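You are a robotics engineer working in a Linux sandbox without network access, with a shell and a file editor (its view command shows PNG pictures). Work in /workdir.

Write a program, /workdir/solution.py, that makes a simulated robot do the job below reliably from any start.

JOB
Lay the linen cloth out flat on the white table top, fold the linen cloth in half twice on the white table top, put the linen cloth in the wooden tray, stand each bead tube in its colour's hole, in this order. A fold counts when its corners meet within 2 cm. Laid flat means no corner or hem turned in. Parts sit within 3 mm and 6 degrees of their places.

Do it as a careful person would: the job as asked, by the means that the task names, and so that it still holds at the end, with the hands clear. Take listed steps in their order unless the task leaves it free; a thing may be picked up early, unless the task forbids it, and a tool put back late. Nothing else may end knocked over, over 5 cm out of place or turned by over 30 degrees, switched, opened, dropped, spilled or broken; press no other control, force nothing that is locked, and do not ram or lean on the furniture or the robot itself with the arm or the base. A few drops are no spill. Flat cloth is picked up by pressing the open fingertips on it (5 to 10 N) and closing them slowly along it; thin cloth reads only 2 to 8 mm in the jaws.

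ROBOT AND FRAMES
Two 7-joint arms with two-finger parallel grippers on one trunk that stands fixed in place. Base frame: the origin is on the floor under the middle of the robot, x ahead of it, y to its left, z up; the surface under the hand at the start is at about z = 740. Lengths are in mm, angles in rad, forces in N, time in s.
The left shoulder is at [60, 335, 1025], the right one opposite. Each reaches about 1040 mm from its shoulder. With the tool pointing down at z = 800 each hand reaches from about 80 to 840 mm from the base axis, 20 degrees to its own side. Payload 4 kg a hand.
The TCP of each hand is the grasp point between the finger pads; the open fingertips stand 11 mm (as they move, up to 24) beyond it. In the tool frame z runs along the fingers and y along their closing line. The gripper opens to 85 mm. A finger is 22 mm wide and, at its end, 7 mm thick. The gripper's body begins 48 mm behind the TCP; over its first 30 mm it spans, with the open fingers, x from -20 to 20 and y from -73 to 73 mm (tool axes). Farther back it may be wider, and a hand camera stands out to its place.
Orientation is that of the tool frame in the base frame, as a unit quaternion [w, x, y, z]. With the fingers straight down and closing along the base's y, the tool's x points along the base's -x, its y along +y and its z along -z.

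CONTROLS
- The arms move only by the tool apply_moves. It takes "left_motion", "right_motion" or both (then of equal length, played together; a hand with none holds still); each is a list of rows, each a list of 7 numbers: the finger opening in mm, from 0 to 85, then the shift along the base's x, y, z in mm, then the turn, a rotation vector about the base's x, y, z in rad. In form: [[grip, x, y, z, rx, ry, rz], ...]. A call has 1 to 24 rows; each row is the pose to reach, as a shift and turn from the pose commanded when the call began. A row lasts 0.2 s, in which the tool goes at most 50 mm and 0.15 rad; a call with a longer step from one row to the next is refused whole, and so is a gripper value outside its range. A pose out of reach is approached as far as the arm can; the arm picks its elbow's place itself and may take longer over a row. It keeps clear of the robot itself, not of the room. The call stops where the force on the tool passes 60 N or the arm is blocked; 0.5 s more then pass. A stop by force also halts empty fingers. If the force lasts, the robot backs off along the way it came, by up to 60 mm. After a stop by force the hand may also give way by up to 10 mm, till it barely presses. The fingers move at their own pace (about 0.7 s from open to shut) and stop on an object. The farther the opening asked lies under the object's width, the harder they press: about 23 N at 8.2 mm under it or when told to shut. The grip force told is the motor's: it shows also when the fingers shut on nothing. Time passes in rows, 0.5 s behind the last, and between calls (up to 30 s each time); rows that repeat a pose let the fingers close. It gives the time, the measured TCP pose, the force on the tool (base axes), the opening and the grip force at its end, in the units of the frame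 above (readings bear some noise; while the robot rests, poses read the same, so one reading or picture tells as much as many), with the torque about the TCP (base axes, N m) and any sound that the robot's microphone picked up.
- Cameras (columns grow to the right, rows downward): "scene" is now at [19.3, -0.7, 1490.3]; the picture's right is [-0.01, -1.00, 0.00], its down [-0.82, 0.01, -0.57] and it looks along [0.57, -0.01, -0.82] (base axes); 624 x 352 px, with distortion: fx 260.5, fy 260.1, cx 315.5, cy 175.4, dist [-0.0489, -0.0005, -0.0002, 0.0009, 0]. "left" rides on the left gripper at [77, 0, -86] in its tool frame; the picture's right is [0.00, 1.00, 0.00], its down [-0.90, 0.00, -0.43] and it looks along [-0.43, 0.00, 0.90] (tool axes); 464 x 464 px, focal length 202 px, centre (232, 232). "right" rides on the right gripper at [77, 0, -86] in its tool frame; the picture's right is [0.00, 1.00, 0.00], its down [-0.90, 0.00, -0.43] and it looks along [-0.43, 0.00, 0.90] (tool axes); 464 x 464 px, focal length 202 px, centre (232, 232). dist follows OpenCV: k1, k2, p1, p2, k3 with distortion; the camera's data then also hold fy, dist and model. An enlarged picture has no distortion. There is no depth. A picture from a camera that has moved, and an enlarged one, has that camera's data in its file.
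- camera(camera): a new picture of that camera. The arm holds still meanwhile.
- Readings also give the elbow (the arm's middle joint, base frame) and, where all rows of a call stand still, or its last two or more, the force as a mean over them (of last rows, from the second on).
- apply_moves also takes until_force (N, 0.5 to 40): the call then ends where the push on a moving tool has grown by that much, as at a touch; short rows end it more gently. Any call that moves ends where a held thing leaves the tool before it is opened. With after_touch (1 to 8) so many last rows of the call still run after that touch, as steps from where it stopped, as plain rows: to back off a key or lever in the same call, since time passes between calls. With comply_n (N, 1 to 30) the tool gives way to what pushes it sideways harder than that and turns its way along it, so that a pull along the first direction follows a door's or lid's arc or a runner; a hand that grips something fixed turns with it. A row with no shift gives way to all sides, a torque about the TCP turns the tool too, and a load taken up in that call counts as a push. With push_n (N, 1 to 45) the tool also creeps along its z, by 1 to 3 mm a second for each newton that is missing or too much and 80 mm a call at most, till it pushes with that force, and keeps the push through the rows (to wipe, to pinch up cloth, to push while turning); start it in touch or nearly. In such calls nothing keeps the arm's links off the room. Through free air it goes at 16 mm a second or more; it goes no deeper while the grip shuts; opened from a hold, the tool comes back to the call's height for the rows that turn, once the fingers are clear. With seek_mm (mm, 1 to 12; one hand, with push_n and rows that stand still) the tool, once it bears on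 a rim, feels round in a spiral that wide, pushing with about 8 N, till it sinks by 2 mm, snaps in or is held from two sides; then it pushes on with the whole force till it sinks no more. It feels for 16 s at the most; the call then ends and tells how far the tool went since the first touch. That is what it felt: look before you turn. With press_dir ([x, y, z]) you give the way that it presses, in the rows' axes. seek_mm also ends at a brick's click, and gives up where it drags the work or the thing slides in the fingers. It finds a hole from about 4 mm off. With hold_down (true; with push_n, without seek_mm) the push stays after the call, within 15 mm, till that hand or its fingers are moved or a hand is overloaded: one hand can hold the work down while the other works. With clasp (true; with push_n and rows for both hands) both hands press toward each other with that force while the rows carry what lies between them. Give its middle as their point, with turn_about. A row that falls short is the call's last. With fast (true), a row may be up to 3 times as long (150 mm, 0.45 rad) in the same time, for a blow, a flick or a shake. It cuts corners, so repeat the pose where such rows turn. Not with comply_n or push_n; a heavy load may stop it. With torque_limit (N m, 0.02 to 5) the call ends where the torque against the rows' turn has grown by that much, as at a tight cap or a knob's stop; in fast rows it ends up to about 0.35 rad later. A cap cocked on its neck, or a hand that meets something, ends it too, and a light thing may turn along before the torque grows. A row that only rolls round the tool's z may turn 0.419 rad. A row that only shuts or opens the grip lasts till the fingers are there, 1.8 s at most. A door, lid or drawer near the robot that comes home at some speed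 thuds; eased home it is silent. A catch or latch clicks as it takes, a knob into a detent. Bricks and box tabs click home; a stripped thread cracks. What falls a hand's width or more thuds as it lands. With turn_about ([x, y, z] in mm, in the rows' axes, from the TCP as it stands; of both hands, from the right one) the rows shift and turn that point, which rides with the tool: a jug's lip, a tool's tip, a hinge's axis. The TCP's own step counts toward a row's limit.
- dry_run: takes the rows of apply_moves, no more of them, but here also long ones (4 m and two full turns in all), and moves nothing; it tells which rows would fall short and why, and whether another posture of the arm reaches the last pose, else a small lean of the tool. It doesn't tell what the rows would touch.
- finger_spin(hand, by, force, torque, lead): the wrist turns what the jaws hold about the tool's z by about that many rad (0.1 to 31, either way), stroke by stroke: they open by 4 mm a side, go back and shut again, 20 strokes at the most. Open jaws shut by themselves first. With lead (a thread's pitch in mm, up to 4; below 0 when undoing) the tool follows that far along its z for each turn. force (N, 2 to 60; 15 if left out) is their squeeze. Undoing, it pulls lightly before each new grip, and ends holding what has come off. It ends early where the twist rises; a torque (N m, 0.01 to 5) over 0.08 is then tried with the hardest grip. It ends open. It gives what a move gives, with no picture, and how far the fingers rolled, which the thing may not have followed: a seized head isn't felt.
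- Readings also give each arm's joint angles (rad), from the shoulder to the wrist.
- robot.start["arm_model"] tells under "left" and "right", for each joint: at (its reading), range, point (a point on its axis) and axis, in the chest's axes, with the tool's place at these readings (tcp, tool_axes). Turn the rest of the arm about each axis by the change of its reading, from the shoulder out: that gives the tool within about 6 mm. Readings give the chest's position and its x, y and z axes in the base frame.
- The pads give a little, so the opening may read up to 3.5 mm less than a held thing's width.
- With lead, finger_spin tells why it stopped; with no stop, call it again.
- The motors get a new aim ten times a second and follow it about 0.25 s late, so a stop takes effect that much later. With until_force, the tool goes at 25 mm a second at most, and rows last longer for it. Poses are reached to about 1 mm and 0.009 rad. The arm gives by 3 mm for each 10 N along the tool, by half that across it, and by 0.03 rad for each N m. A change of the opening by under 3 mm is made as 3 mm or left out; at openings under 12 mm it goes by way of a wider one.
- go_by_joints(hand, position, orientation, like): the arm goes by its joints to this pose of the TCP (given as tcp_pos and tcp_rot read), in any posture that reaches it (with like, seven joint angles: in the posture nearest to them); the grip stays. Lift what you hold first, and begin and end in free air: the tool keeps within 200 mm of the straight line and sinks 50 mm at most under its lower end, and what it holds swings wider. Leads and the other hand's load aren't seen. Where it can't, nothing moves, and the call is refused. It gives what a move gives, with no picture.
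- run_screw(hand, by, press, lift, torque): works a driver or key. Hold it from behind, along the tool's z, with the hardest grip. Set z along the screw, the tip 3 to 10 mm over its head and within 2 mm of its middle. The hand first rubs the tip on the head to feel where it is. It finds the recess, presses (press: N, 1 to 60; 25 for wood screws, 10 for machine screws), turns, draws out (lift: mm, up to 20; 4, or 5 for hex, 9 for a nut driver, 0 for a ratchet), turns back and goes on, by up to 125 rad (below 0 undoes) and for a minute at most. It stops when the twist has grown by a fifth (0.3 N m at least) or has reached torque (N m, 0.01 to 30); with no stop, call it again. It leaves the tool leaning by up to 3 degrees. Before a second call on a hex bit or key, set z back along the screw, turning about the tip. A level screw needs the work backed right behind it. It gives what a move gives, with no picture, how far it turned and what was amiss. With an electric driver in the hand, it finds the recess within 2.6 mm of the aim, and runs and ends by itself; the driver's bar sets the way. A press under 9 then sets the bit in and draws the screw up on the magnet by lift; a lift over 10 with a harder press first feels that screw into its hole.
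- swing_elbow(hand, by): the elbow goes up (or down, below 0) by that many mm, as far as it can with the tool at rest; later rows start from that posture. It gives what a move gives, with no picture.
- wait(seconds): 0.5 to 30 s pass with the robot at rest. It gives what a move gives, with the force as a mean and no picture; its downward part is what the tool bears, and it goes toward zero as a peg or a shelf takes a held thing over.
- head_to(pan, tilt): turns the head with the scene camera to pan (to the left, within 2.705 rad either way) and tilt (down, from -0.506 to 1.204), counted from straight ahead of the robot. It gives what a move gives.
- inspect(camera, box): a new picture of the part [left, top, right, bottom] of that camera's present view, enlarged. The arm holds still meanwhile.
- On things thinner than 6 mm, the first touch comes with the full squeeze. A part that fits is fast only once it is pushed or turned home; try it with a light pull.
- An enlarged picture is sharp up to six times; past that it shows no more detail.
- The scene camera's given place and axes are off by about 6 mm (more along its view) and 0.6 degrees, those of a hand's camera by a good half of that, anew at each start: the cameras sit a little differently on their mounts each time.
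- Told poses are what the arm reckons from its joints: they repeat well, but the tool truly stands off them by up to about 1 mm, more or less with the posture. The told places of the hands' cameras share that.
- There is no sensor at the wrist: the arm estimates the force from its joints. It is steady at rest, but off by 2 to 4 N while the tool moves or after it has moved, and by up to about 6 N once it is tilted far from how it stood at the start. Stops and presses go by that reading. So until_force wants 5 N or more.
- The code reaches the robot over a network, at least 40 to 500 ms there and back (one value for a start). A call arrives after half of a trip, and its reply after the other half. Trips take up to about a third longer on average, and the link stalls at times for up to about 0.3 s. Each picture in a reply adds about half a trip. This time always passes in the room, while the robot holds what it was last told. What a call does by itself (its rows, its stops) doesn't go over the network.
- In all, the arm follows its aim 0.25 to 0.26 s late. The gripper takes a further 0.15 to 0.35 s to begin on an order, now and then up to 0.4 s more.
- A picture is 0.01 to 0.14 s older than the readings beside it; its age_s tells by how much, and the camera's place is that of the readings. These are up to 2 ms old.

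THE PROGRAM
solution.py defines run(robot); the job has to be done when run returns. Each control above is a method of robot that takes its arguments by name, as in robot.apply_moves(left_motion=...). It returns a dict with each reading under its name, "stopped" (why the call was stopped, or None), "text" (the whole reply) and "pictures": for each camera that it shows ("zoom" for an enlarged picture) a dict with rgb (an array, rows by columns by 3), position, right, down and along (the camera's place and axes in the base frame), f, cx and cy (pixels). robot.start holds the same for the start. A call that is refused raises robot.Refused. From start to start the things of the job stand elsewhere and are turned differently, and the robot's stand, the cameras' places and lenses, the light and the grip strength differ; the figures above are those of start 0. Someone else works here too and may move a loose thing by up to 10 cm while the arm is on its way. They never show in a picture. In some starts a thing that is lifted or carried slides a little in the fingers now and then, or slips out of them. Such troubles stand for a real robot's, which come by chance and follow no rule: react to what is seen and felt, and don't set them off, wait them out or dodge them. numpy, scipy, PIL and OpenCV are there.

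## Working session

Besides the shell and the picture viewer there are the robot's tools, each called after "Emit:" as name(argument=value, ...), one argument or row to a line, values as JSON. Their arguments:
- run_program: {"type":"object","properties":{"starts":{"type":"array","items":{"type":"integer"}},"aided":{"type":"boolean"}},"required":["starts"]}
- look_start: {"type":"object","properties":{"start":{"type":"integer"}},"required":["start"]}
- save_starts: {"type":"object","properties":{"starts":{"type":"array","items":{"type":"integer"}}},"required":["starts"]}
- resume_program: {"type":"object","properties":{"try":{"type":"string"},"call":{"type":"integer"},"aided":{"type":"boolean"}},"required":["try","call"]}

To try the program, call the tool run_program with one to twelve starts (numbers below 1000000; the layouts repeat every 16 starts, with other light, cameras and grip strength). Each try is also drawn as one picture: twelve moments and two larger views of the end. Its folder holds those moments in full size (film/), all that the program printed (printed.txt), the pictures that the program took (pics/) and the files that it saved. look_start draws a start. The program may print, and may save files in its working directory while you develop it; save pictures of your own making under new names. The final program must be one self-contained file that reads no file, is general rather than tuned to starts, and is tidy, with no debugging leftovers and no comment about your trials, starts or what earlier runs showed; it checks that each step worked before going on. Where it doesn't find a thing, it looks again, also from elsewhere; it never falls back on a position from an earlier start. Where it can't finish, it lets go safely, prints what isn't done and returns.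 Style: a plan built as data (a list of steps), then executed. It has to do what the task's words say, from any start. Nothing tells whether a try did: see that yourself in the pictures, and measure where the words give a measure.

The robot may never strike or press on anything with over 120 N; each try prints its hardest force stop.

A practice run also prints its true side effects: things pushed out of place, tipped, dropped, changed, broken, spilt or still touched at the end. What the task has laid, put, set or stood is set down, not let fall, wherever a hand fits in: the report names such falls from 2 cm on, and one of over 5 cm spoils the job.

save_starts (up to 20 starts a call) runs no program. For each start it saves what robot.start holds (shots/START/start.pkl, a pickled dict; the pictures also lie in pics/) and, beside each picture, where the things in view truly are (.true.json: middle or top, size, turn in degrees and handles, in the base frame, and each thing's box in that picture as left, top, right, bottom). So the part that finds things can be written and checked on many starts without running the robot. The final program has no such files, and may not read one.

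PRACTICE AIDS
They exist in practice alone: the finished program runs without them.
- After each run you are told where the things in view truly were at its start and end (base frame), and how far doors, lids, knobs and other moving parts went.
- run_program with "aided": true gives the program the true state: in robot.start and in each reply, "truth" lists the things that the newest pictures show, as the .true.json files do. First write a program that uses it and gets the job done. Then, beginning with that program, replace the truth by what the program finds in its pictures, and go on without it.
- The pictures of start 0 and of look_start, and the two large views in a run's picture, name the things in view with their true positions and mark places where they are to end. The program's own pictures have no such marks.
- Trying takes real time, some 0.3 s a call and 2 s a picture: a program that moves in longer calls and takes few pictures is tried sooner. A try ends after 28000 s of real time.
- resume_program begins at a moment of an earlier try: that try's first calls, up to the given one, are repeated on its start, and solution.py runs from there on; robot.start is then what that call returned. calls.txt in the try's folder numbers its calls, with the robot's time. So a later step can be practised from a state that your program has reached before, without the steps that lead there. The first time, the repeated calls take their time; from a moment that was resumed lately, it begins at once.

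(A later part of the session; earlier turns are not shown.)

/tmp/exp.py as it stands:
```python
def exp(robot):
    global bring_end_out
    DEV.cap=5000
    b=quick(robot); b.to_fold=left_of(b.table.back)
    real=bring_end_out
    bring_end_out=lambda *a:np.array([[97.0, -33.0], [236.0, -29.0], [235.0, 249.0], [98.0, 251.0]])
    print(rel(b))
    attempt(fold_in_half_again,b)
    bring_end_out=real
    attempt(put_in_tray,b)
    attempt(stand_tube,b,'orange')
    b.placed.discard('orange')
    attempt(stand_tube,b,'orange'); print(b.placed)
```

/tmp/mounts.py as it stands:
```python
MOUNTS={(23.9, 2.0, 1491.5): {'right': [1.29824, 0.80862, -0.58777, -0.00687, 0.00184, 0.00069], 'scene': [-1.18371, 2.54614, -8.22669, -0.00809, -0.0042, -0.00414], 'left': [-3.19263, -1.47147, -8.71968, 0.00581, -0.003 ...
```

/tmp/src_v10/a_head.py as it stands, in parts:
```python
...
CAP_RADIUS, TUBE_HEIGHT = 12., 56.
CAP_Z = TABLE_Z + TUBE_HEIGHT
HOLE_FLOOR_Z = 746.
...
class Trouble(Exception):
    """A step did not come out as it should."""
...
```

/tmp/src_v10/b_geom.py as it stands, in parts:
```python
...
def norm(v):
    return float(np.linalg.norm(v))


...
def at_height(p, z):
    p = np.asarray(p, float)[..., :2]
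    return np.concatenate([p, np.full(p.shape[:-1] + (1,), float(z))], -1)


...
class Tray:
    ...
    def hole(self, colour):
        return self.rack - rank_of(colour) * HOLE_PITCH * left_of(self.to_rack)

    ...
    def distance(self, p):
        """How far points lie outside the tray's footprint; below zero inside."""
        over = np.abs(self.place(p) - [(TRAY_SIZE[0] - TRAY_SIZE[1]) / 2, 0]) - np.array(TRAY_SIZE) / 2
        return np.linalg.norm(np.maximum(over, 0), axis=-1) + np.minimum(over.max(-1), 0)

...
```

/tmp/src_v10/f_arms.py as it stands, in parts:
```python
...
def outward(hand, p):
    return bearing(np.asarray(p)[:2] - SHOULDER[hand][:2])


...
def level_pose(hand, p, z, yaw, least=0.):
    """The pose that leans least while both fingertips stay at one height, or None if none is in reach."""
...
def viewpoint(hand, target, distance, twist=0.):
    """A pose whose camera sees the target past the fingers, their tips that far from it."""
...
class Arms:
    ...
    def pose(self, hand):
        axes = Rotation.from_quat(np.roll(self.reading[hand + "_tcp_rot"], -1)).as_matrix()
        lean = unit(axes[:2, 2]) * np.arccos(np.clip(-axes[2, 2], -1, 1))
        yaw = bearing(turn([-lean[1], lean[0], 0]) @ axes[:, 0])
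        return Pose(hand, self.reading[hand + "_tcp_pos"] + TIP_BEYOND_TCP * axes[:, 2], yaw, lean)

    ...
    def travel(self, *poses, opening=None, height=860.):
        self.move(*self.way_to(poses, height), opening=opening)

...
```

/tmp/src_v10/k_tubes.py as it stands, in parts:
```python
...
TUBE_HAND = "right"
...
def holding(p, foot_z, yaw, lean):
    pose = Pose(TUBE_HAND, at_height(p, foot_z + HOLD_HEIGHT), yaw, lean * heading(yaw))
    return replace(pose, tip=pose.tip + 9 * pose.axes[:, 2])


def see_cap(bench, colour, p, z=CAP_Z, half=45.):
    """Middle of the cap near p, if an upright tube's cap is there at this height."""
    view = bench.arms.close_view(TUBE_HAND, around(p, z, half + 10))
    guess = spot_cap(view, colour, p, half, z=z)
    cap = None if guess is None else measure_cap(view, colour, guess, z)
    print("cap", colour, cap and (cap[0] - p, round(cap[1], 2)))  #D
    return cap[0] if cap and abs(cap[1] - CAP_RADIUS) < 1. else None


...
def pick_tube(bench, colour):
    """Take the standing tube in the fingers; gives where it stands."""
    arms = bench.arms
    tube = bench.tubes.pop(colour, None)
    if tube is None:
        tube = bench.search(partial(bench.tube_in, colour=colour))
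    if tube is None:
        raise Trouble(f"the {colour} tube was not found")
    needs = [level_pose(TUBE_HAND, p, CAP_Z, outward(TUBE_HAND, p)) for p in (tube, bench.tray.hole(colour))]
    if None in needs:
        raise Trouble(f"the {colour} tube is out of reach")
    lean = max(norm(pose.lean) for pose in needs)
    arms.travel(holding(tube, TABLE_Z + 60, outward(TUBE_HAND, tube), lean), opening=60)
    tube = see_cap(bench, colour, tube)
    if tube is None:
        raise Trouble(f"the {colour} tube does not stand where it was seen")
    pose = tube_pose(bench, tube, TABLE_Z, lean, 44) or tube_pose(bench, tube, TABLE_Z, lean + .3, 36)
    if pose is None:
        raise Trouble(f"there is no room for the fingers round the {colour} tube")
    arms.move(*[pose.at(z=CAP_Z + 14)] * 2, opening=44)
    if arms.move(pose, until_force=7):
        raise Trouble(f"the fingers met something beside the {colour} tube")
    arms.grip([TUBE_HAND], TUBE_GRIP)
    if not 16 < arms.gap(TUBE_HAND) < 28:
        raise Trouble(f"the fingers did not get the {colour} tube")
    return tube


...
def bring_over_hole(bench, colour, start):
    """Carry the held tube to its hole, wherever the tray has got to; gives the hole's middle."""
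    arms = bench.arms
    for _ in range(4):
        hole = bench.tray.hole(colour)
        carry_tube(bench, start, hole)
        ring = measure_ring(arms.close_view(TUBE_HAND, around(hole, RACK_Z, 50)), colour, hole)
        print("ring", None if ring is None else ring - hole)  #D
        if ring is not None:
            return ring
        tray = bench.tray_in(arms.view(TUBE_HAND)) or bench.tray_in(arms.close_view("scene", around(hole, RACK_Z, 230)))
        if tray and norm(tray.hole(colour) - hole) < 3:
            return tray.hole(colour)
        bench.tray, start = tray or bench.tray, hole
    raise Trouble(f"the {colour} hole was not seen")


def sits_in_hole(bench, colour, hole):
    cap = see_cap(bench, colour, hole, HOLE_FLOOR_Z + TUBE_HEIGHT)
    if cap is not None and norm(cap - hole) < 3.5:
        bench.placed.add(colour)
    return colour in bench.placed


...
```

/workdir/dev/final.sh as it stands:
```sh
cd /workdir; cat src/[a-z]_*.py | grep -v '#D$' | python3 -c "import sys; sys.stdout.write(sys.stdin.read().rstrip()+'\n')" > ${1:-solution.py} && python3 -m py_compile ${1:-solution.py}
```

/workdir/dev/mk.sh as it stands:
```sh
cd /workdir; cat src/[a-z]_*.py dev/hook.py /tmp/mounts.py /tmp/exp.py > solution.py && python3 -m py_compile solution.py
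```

```bash
cd /workdir; cat src/i_flat.py src/d_things.py
```

```text
# ---------------------------------------------------------------- laying the cloth flat

CORNER_DEPTH, CORNER_OPENING = 34., 46.
HEM_SPAN = CLOTH_SIDE - 68.
AWAY, TOWARD = 1, -1
HEM_LAY = {AWAY: ((-45, 290), (-45, 140), (25, 90), (130, 55), (290, 34)),       # depth and height of the hands
           TOWARD: ((390, 285), (320, 245), (195, 135), (110, 60), (40, 34))}
LANDING = 20.           # the hands come down backward by this much, so that the corners' tips trail outward
PATIENCE = 3000.        # s on the robot's clock; no lay is begun after that


@dataclass
class Hold:
    """A corner of the outline, the pose that pinches it, and the hand's yaw when the corner is laid down."""
    corner: Corner
    pose: Pose
    final_yaw: float


def pinch_place(table, corner):
    """Where to pinch a corner: a little way in, or farther if it hangs over the table's edge."""
    depth = np.clip(17 / np.sin(np.radians(corner.angle / 2) + .01), CORNER_DEPTH - min(corner.blunt, 8), 60)
    places = (corner.point + (depth + more) * corner.inward for more in range(0, 61, 10))
    return next((p for p in places if table.holds(p, 14)), None)


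def hold_options(bench, hand, corner, final_place, final_inward):
    options = []
    p = pinch_place(bench.table, corner)
    for cost, pose in () if p is None else pinch_options(bench, hand, p, bearing(corner.inward), CORNER_OPENING):
        final = upright(hand, final_place, TABLE_Z + 10, pose.yaw + bearing(final_inward) - bearing(corner.inward)).within()
        if abs(final.twist) < 2.4 and bench.has_room(final, CORNER_OPENING):
            options.append((cost + .1 * abs(final.twist - pose.twist), Hold(corner, pose, final.yaw)))
    return options[:16:2]


def peering(pose):
    """The pose from which the hand's camera sees the place of this pinch."""
    return replace(pose, tip=pose.tip - pose.axes @ [12, 0, 100])


def lay_place(bench, depth, across=0.):
    return bench.table.point(bench.lane() + across, depth)


@dataclass
class Notes:
    """Where the last lay let go of the cloth, how often in a row by those corners, and where pinches have failed since."""
    laid: tuple = ()
    times: int = 0
    missed: tuple = ()

    def repeats(self, corners):
        return self.times * all(any(norm(corner.point - p) < 55 for p in self.laid) for corner in corners)

    def misses(self, corners):
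        return sum(norm(corner.point - p) < 30 for corner in corners for p in self.missed)


def hem_hands(bench, holds, depth, height, span):
    return [upright(hand, lay_place(bench, depth, -SIDE[hand] * span / 2), TABLE_Z + height, hold.final_yaw).within(700)
            for hand, hold in zip(HANDS, holds)]


def hem_lift(bench, holds, poses, way):
    """The stations that take a pinched hem up, slack, to where its lay begins."""
    left, right = poses
    span, middle, along = norm(left.tip - right.tip), (left.tip + right.tip)[:2] / 2, unit((left.tip - right.tip)[:2])
    slack = max(min(span, HEM_SPAN) - 30, min(span, 150))
    return [[pose.at(middle + SIDE[pose.hand] * along * min(span, slack + 15) / 2, TABLE_Z + 210).within() for pose in poses],
            hem_hands(bench, holds, *HEM_LAY[way][0], max(slack, 150))]


def hem_holds(bench, corners, way):
    """The ways in which the left and the right hand can take these corners, with their costs, the best first."""
    table, depth = bench.table, HEM_LAY[way][-1][0]
    lefts, rights = (hold_options(bench, hand, corner, lay_place(bench, depth, -SIDE[hand] * HEM_SPAN / 2),
                                  SIDE[hand] * table.right - way * table.back) for hand, corner in zip(HANDS, corners))
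    options = sorted(((a + b, [left, right]) for a, left in lefts for b, right in rights), key=lambda option: option[0])
    return list(islice((option for option in options if clearance(option[1][0].pose, option[1][1].pose, 60) > 25), 0, 13, 6))


def lay_worth(cloth, notes, pair, chance, way, effort):
    """How much it promises to lay the cloth this way by these corners, which end one hem with this chance.

    On a heap any two outlying corners help. On an open cloth a lay away from the robot is best, since the table's edge
    turns out the corners that trail; a lay toward it at least brings the corners in the hands to where they trail next.
    """
    repeats, misses = notes.repeats(pair), notes.misses(pair)
    if cloth.share < OPEN_SHARE:
        gain = chance + .08 * min(norm(pair[1].point - pair[0].point) / 260, 1) ** 2
        return gain * .45 ** misses * (.4 if repeats else 1) * (1 if way == AWAY else .7) * np.exp(-.06 * effort)
    gain = 1.3 * chance - .15 * repeats if way == AWAY else .3 + .3 * chance - .4 * repeats
    return gain - .3 * misses - .04 * effort


def choose_pair(bench, cloth, notes):
    """The two corners that promise most among those that the hands can take, with the way to lay them."""
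    arms, choices, heaped = bench.arms, [], cloth.share < OPEN_SHARE
    pairs = [(cloth.hem_chance(*pair), pair) for pair in permutations(cloth.corners, 2)]
    pairs = [(chance, pair) for chance, pair in pairs if chance > (0 if heaped else .3)]
    if not heaped:
        four = [cloth.corner_at(index) for index in cloth.four_corners()]
        sides = [(cloth.hem_chance(*pair), pair) for pair in zip(four, four[1:] + four[:1])]
        pairs += [(chance, pair) for chance, pair in sides if chance <= .3 and max(corner.chance for corner in pair) > .5]
    pairs = [(chance, pair) for chance, pair in pairs if 130 < norm(pair[1].point - pair[0].point) < 335]
    for chance, pair in sorted(pairs, key=lambda option: -option[0])[:12]:
        for way in (AWAY, TOWARD):
            swing = abs(wrap(bearing(way * bench.table.back) - bearing(-left_of(pair[1].point - pair[0].point))))
            for cost, holds in hem_holds(bench, pair[::-way], way) if swing < 2.15 else ():
                choices.append((lay_worth(cloth, notes, pair, chance, way, swing + cost), holds, way))
    for _, holds, way in sorted(choices, key=lambda choice: -choice[0])[:12 if heaped else 24]:
        poses = [hold.pose for hold in holds]
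        if arms.could_move(*arms.way_to([*map(peering, poses)]), [*map(skim, poses)], *hem_lift(bench, holds, poses, way)):
            print("  choice %.2f" % _, "best", np.round(sorted(pair[0] for pair in pairs)[-3:], 2).tolist())  #D
            return holds, way
    return None


def choose_corner(bench, cloth, notes):
    """The corner that is most likely one of the cloth's own and that a hand can take."""
    options = []
    for corner in cloth.corners + [cloth.corner_at(index) for index in cloth.four_corners()]:
        gain = (corner.chance + .1) * .45 ** notes.misses([corner]) * (.7 if notes.repeats([corner]) else 1)
        for hand in HANDS:
            options += [(gain * np.exp(-.15 * cost - .1 * (hand == "right")), hold) for cost, hold
                        in hold_options(bench, hand, corner, lay_place(bench, CORNER_LAY[-1][0]), -bench.table.back)]
    return max(options, key=lambda option: option[0], default=(0, None))[1]


def take_corners(bench, holds):
    """Look at each corner closely and pinch it."""
    arms, poses = bench.arms, []
    if len(holds) == 1:
        arms.park(other_hand(holds[0].pose.hand))
    arms.travel(*(peering(hold.pose) for hold in holds), opening=60)
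    for hold in holds:
        pose = hold.pose
        near, corner = corner_near(arms, pose.hand, hold.corner.point, 90)
        p = corner and pinch_place(bench.table, corner)
        if p is not None and bench.has_room(pose.at(p), CORNER_OPENING, 4.):
            pose = pose.at(p)
        if near is None or near.depth_of(pose.tip) < -6:
            raise Slip("the corner is not where it was")
        poses.append(pose)
    if not pinch(bench, poses, CORNER_OPENING, 10):
        raise Slip("the pinch came up empty")


def lay_by_hem(bench, holds, way):
    """Hang the cloth from both hands with the hem between them taut, and lay it down along the lane."""
    arms, hands_at = bench.arms, partial(hem_hands, bench, holds)
    lift = hem_lift(bench, holds, [arms.pose(hand) for hand in HANDS], way)
    try:
        arms.move(*lift, step=40)
    except Shortfall:
        arms.move(lift[-1], step=40)
    arms.move(hands_at(*HEM_LAY[way][0], HEM_SPAN), step=8, until_force=5)
    span = norm(arms.pose("left").tip - arms.pose("right").tip)
    print("span", round(span), [arms.gap(hand) for hand in HANDS])  #D
    arms.move(*(hands_at(depth, height, span) for depth, height in HEM_LAY[way][1:]), step=25)
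    end = HEM_LAY[way][-1][0]
    landed = hands_at(end - way * LANDING, 0, span - 18)
    arms.move(hands_at(end, 22, span), [skim(pose, 4.) for pose in landed], step=14)
    press_open(arms, {pose.hand: outward_slide(bench, pose, way) for pose in landed}, CORNER_OPENING + 4)


def outward_slide(bench, pose, way):
    """The slide that draws a laid corner on and out, as far out as there is room."""
    slides = [(LANDING + 6) * way * bench.table.back - out * SIDE[pose.hand] * bench.table.right for out in (20, 15, 10, 5, 0)]
    return next((slide for slide in slides if bench.has_room(pose.shifted(slide), CORNER_OPENING + 4, 3.)), slides[-1])


def shake_out(bench, cloth):
    """Pinch up a little of the top layer well inside the outline, and lay the cloth down anew from there."""
    options = []
    for p in cloth.middle + 22 * (np.mgrid[-5:6, -5:6].reshape(2, -1).T):
        depth = cloth.depth_of(p)
        if depth > 20 and bench.table.holds(p, 25):
            z = TRAY_FLOOR_Z + 4 if bench.tray.inside(p) > 0 else TABLE_Z + 1
            options += [(cost - min(depth, 40) / 20 - norm(p - cloth.middle) / 150, pose) for hand in HANDS
                        for cost, pose in pinch_options(bench, hand, p, outward(hand, p), 50, 0., z)]
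    if not options:
        raise Trouble("no part of the cloth is in reach")
    pose = min(options, key=lambda option: option[0])[1]
    print("  ACT shake", pose.hand, bench.table.place(pose.tip))  #D
    bench.arms.park(other_hand(pose.hand))
    bench.arms.travel(hover(pose), opening=36)
    if pinch(bench, [pose], 36, 8) or pinch(bench, [pose], 50, 11):
        lay_by_one_hand(bench, pose.hand)
    else:
        release(bench.arms, [hover(pose, 12)], 46)


def spread_once(bench, cloth, notes, hands):
    """One lay: by two corners, by one, or from inside, as far as they offer. Gives the notes for the next."""
    arms = bench.arms
    pair = choose_pair(bench, cloth, notes) if hands > 1 else None
    holds = pair[0] if pair else [choose_corner(bench, cloth, notes) if hands else None]
    try:
        if holds[0] is None:
            shake_out(bench, cloth)
            return Notes()
        report(bench, cloth, holds, pair and pair[1])  #D
        take_corners(bench, holds)
        if pair:
            lay_by_hem(bench, *pair)
        else:
            lay_by_one_hand(bench, holds[0].pose.hand, holds[0].final_yaw)
    except Trouble as trouble:
        print("TROUBLE", trouble)  #D
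        missed = tuple(hold.corner.point for hold in holds if hold and not holds_cloth(arms, hold.pose.hand))
        recover(bench)
        return replace(notes, missed=notes.missed + missed)
    return Notes(tuple(arms.pose(hold.pose.hand).tip[:2] for hold in holds), 1 + notes.repeats([hold.corner for hold in holds]))


def square_for(bench, corners):
    """Where four corners belong: on the nearest square of the cloth's size that fits on the lane."""
    places = bench.table.place(corners)
    middle = places.mean(0)
    spokes = np.arctan2(*(places - middle).T[::-1]) - np.pi / 4
    skew = np.angle(np.exp(4j * spokes).sum()) / 4
    spokes = np.round((spokes - skew) / (np.pi / 2)) * np.pi / 2 + np.pi / 4
    width = bench.free_width(middle[1] + 160)
    skew = np.clip(skew, *np.array([-1, 1]) * np.clip((width - 16) / CLOTH_SIDE - 1, 0, .15))
    half = CLOTH_SIDE / 2 * (np.cos(skew) + abs(np.sin(skew)))
    middle = np.maximum(np.minimum(middle, (width - half - 8, 215)), (half + 7, half + 12))
    return bench.table.point(*(middle + CLOTH_SIDE / np.sqrt(2) * heading(spokes + skew).T).T[..., None])


def smooth(bench, cloth):
    """Draw the corners of the open cloth out to their places, two opposite ones at a time. False if that is too far."""
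    corners = [cloth.corner_at(index) for index in cloth.four_corners()]
    points = np.array([corner.point for corner in corners])
    square = square_for(bench, points)
    if np.linalg.norm(square - points, axis=1).max() > 75:
        return False
    starts = [corner.point + 26 * corner.inward for corner in corners]
    strokes = [(start, aim - 23 * unit(aim - square.mean(0)) - start) for start, aim in zip(starts, square)]
    for k in np.argsort(np.linalg.norm(points[:2] - points[2:], axis=1)):
        stroke(bench, strokes[k], strokes[k + 2])
    return True


def lies_on_lane(bench, cloth):
    return np.all(bench.table.holds(cloth.outline, -3)) and bench.tray.distance(cloth.outline).min() > -3


def lay_flat(bench):
    notes, best, idle, smoothed = Notes(), 0., 0, 0.
    while (clock := bench.arms.reading["clock"]) < PATIENCE:
        cloth = look_at_cloth(bench)
        if clear_lane(bench):
            cloth = look_at_cloth(bench)
        leeway = np.interp(clock, (PATIENCE / 3, PATIENCE), (1, 1.4)) if smoothed else .7
        if cloth.flaw(leeway) is None and lies_on_lane(bench, cloth) and first_ridge(bench, cloth):
            return
        if cloth.share > smoothed + .012 and (cloth.is_open() or idle % 3 == 2 and cloth.share > .86) and smooth(bench, cloth):
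            smoothed = cloth.share
            continue
        idle, best, smoothed = 0 if cloth.share > best + .05 else idle + 1, max(best, cloth.share), 0.
        hands = 2 if idle < (3 if best < OPEN_SHARE else 9) else 1 if bench.setbacks["fresh start"] % 3 < 2 else 0
        notes = spread_once(bench, cloth, notes, hands)
        if hands < 2:
            bench.setbacks["fresh start"] += 1
            best = 0.
    raise Trouble("the cloth does not lie flat")


# ---------------------------------------------------------------- finding the table, the tray and the tubes

def find_table(view):
    """The bright rectangle of the table's size whose edges stand out best."""
    step, half = 4., 700.
    middle = np.array([650., 0.])
    image, places = view.from_above(middle, half, TABLE_Z, step)
    seen = view.shows(at_height(places, TABLE_Z))
    light = np.where(seen, np.minimum(image.min(2), 1.1), np.nan).astype(np.float32)
    wide, deep = (int(round(size / step / 2)) for size in TABLE_SIZE)
    centre = (half / step, half / step)
    best = (0., None)
    for degrees in np.arange(-89, 90, 1.):
        spun = cv2.warpAffine(light, cv2.getRotationMatrix2D(centre, -degrees, 1), light.shape, borderValue=np.nan)
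        score = 0
        for axis, offset, window in ((0, deep, (2 * wide, 1)), (1, wide, (1, 2 * deep))):
            rise = np.clip(np.nan_to_num(np.roll(spun, -1, axis) - np.roll(spun, 1, axis)), -.15, .15)
            rise, slack = cv2.blur(rise, window), np.ones((3, 3), np.uint8)
            score = score + np.roll(cv2.dilate(rise, slack), offset, axis) + np.roll(cv2.dilate(-rise, slack), -offset, axis)
        score = cv2.GaussianBlur(score * cv2.blur(np.nan_to_num(spun), (2 * wide, 2 * deep)), (0, 0), 1)
        if score.max() > best[0]:
            depth, leftward = np.array(np.unravel_index(score.argmax(), score.shape)) * step - half
            back = heading(np.radians(degrees))
            corner = middle + (depth - TABLE_SIZE[1] / 2) * back + (leftward + TABLE_SIZE[0] / 2) * left_of(back)
            best = (score.max(), Table(corner, back))
    return best[1] if best[0] > .2 else None


def refine_table(view, table):
    """The table again, from a near view of its front and left edges."""
    lines = []
    offsets = np.arange(-30, 30, .5)
    for along, inward in ((table.right, table.back), (table.back, table.right)):
        feet = table.corner + np.arange(35, 420, 4)[:, None] * along
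        points = feet[:, None] + offsets[:, None] * inward
        light = view.sample(at_height(points, TABLE_Z)).min(2)
        rise = gaussian_filter1d(light, 2, axis=1, order=1)
        edge = rise.argmax(1)
        good = view.shows(at_height(points, TABLE_Z)).all(1) & (rise.max(1) > .03) & (light[:, -8:].min(1) > .6)
        if good.sum() < 20:
            return table
        lines.append(fit_line(points[np.arange(len(feet)), edge][good]))
    back = unit(left_of(lines[0][1]) + lines[1][1])
    if abs(lines[0][1] @ lines[1][1]) > .04 or back @ table.back < .995:
        return table
    return Table(meeting((lines[0][0], -left_of(back)), (lines[1][0], back)), back)


def find_rings(view, middle, half):
    """The middle of each coloured ring of the rack that shows well."""
    image, places = view.from_above(middle, half, RACK_Z)
    inner, outer = RING_RADII
    radius = np.hypot(*np.mgrid[-24:25, -24:25])
    band, beside = (radius > inner) & (radius < outer), (radius < inner - 1) | (radius > outer + 1) & (radius < outer + 4)
    pattern = (band / band.sum() - beside / beside.sum()).astype(np.float32)
    rings = {}
    for colour, hue in HUES.items():
        match = cv2.filter2D(tint(image, hue), -1, pattern)
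        if match.max() > .07:
            rings[colour] = measure_ring(view, colour, places[np.unravel_index(match.argmax(), match.shape)])
    return {colour: ring for colour, ring in rings.items() if ring is not None}


def measure_ring(view, colour, guess):
    """The middle of the ring that lies about there, if enough of its rim shows."""
    outer = RING_RADII[1]
    rim = rim_points(view, guess, RACK_Z, (outer - 3.5, outer + 3.5), HUES[colour], np.linspace(0, 2 * np.pi, 72, endpoint=False))
    if len(rim) < 30:
        return None
    centre, size, share = fit_circle(rim, guess, outer)
    return centre if abs(size - outer) < 1.5 and share * len(rim) >= 26 else None


def find_tray(view, middle, half):
    """The tray, from the row of rings on its rack."""
    rings = find_rings(view, middle, half)
    if len(rings) < 2:
        return None
    rank, seen = np.array([rank_of(colour) for colour in rings]), np.array(list(rings.values()))
    row = unit((rank - rank.mean()) @ seen)
    rack = seen.mean(0) - rank.mean() * HOLE_PITCH * row
    if np.abs(rack + rank[:, None] * HOLE_PITCH * row - seen).max() > 4:
        return None
    return Tray(rack - HOLES_FROM_TRAY * left_of(row), left_of(row))


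def find_wood(view, table):
    """The middle of the largest patch of wood on the table."""
    image, places = view.from_above(table.middle, 480, RACK_Z, 3.)
    patches = blobs(opened(tint(image, WOOD_HUE, 11) > .2, 5) & table.holds(places, -10), places)
    if not patches or len(patches[0]) * 9 < .15 * np.prod(TRAY_SIZE):
        return None
    return np.array(cv2.minAreaRect(patches[0].astype(np.float32))[0], float)


def spot_cap(view, colour, middle, half, allowed=None, z=CAP_Z):
    """Roughly where a cap of this colour is: the best round spot of its size, or None."""
    image, places = view.from_above(middle, half, z, 1.5)
    radius = np.hypot(*np.mgrid[-12:13, -12:13]) * 1.5
    x, y = np.mgrid[-12:13, -12:13]
    away = unit(middle - view.position[:2])
    inside = radius < CAP_RADIUS - 1
    around = (radius > CAP_RADIUS + 1) & (radius < CAP_RADIUS + 6) & (x * away[0] + y * away[1] > -5)
    match = cv2.filter2D(tint(image, HUES[colour], 16), -1, (inside / inside.sum() - around / around.sum()).astype(np.float32))
    if allowed is not None:
        match = match * allowed(places)
    return places[np.unravel_index(match.argmax(), match.shape)] if match.max() > .11 else None


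def measure_cap(view, colour, guess, z=CAP_Z):
    """Middle and radius of a cap's top at this height, from the part of its rim that faces away from the camera."""
    away = guess - view.position[:2]
    spread = 1.7 if norm(away) > CAP_RADIUS else np.pi
    for _ in range(2):
        rim = rim_points(view, guess, z, (CAP_RADIUS - 4.5, CAP_RADIUS + 4.5), HUES[colour],
                         bearing(away) + np.linspace(-spread, spread, 60))
        if len(rim) < 24:
            return None
        guess, radius, share = fit_circle(rim, guess, CAP_RADIUS)
    return (guess, radius) if share > .55 else None
```

```bash
cd /workdir; python3 - <<'E'
import re
p='src/k_tubes.py'; s=open(p).read()
s=s.replace("""        hole = bench.tray.hole(colour)
        arms.travel(viewpoint(TUBE_HAND, at_height(hole, CAP_Z), 70), opening=60)
        if sits_in_hole(bench, colour, hole):
            return
""","""        hole = bench.tray.hole(colour)
        arms.travel(holding(hole, HOLE_FLOOR_Z + 50, outward(TUBE_HAND, hole), lean_for(hole)), opening=36)
        if sits_in_hole(bench, colour, hole, 7.):
            return
""")
s=s.replace("""def sits_in_hole(bench, colour, hole):
    cap = see_cap(bench, colour, hole, HOLE_FLOOR_Z + TUBE_HEIGHT)
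    if cap is not None and norm(cap - hole) < 3.5:""","""def sits_in_hole(bench, colour, hole, doubt=3.5):
    cap = see_cap(bench, colour, hole, HOLE_FLOOR_Z + TUBE_HEIGHT)
    if cap is not None and norm(cap - hole) < doubt:""")
s=s.replace("""    needs = [level_pose(TUBE_HAND, p, CAP_Z, outward(TUBE_HAND, p)) for p in (tube, bench.tray.hole(colour))]
    if None in needs:
        raise Trouble(f"the {colour} tube is out of reach")
    lean = max(norm(pose.lean) for pose in needs)
""","""    lean = lean_for(tube, bench.tray.hole(colour))
""")
s=s.replace("""    if tube is None:
        raise Trouble(f"the {colour} tube does not stand where it was seen")""","""    if tube is None or bench.tray.distance(tube) < 0:
        raise Trouble(f"the {colour} tube does not stand where it was seen")""")
s=s.replace('''def see_cap(''','''def lean_for(*places):
    """How far the hand has to lean to hold a tube at each of these places."""
    poses = [level_pose(TUBE_HAND, p, CAP_Z, outward(TUBE_HAND, p)) for p in places]
    if None in poses:
        raise Trouble("a tube's place is out of reach")
    return max(norm(pose.lean) for pose in poses)


def see_cap(''')
open(p,'w').write(s)
E
python3 dev/view.py 2 600x600 runs/072_start58/d063*.pkl runs/072_start58/d06[4-9]*.pkl; ls runs/072_start58/ | tail -30; sed -n 1,140p src/b_geom.py
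```

```text
calls.txt
d001_quick.pkl
d008_snap.pkl
d011_corner_near.pkl
d013_snap.pkl
d018_look_over.pkl
d020_look_at_cloth.pkl
d026_look_over.pkl
d028_look_at_cloth.pkl
d034_snap.pkl
d037_put_in_tray.pkl
d039_snap.pkl
d043_look_over.pkl
d045_look_at_cloth.pkl
d047_look_over.pkl
d049_see_cap.pkl
d054_bring_over_hole.pkl
d059_see_cap.pkl
d061_look_over.pkl
d063_see_cap.pkl
d065_see_cap.pkl
film
film.png
log.txt
pics
printed.txt
solution.py
# ---------------------------------------------------------------- geometry

def norm(v):
    return float(np.linalg.norm(v))


def unit(v):
    return np.asarray(v, float) / max(norm(v), 1e-9)


def heading(angle):
    return np.array([np.cos(angle), np.sin(angle)])


def bearing(v):
    return float(np.arctan2(v[1], v[0]))


def left_of(v):
    return np.array([-v[1], v[0]])


def turned(v, angle):
    return np.cos(angle) * v + np.sin(angle) * np.stack([-v[..., 1], v[..., 0]], -1)


def cross(a, b):
    return a[..., 0] * b[..., 1] - a[..., 1] * b[..., 0]


def wrap(angle):
    return (angle + np.pi) % (2 * np.pi) - np.pi


def angle_between(u, v):
    """In degrees."""
    return float(np.degrees(np.arccos(np.clip(unit(u) @ unit(v), -1, 1))))


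def at_height(p, z):
    p = np.asarray(p, float)[..., :2]
    return np.concatenate([p, np.full(p.shape[:-1] + (1,), float(z))], -1)


def turn(vector):
    return Rotation.from_rotvec(vector).as_matrix()


def turn_between(start, end):
    return Rotation.from_matrix(end @ start.T).as_rotvec()


def fit_line(points):
    """A point and the direction of the line through the points; strays count little."""
    weights = np.ones(len(points))
    for _ in range(6):
        middle = weights @ points / weights.sum()
        direction = np.linalg.svd((points - middle) * np.sqrt(weights)[:, None], full_matrices=False)[2][0]
        weights = 1 / (1 + (cross(points - middle, direction) / 1.5) ** 2) ** 2
    return middle, direction * np.sign(direction @ (points[-1] - points[0]))


def meeting(line_a, line_b):
    (p, u), (q, v) = line_a, line_b
    return p + u * cross(q - p, v) / (cross(u, v) or 1e-9)


def fit_circle(points, guess, radius):
    """Middle and radius of the circle through the points, and the share of them that lie on it."""
    def misses(x):
        return np.linalg.norm(points - x[:2], axis=1) - x[2]
    fit = least_squares(misses, [*guess, radius], loss="cauchy", f_scale=.25)
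    return fit.x[:2], fit.x[2], float(np.mean(np.abs(misses(fit.x)) < .6))


def polygon_area(points):
    return abs(cross(points, np.roll(points, -1, 0)).sum()) / 2


@dataclass
class Table:
    """The white top, by its near left corner and the ways to the right and to the back."""
    corner: np.ndarray
    back: np.ndarray

    @property
    def right(self):
        return -left_of(self.back)

    @property
    def middle(self):
        return self.point(TABLE_SIZE[0] / 2, TABLE_SIZE[1] / 2)

    def point(self, across, depth):
        return self.corner + across * self.right + depth * self.back

    def place(self, p):
        d = np.asarray(p)[..., :2] - self.corner
        return np.stack([d @ self.right, d @ self.back], -1)

    def holds(self, p, margin=0.):
        place = self.place(p)
        return np.all((place > margin) & (place < np.array(TABLE_SIZE) - margin), -1)

    def outline(self):
        return np.array([self.point(a * TABLE_SIZE[0], b * TABLE_SIZE[1]) for a in (0, 1) for b in (0, 1)])


@dataclass
class Tray:
    """The tray, by the middle of its well and the way from there to its rack."""
    middle: np.ndarray
    to_rack: np.ndarray

    @property
    def rack(self):
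        return self.middle + HOLES_FROM_TRAY * self.to_rack

    def hole(self, colour):
        return self.rack - rank_of(colour) * HOLE_PITCH * left_of(self.to_rack)

    def place(self, p):
        d = np.asarray(p)[..., :2] - self.middle
        return np.stack([d @ self.to_rack, d @ left_of(self.to_rack)], -1)

    def distance(self, p):
        """How far points lie outside the tray's footprint; below zero inside."""
        over = np.abs(self.place(p) - [(TRAY_SIZE[0] - TRAY_SIZE[1]) / 2, 0]) - np.array(TRAY_SIZE) / 2
        return np.linalg.norm(np.maximum(over, 0), axis=-1) + np.minimum(over.max(-1), 0)

    def inside(self, p):
        """How far points lie inside the well's walls; below zero outside."""
        return TRAY_INNER / 2 - np.abs(self.place(p)).max(-1)


def rank_of(colour):
    """The place of a colour's hole in the rack's row, in pitches from its middle."""
    return list(HUES).index(colour) - 1.5
```

View /tmp/a.png

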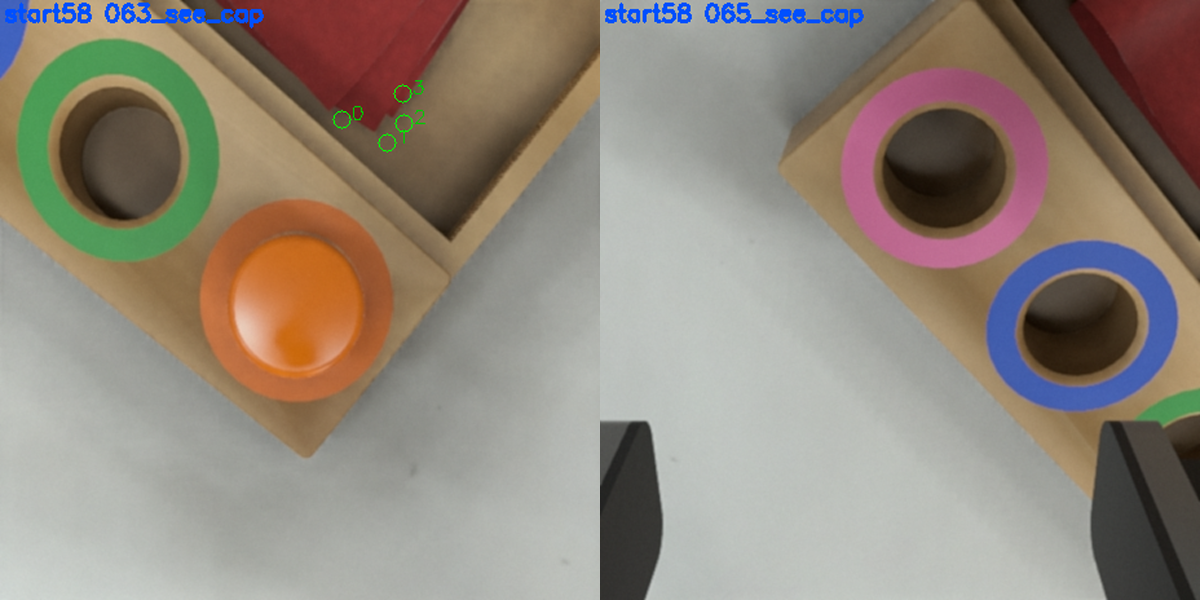

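```bash
cd /workdir; echo "def exp(robot): DEV.cap=1300; _run(robot)" > /tmp/exp.py; sh dev/mk.sh; sh dev/final.sh /tmp/final_try.py
```

```text
(no output)
```

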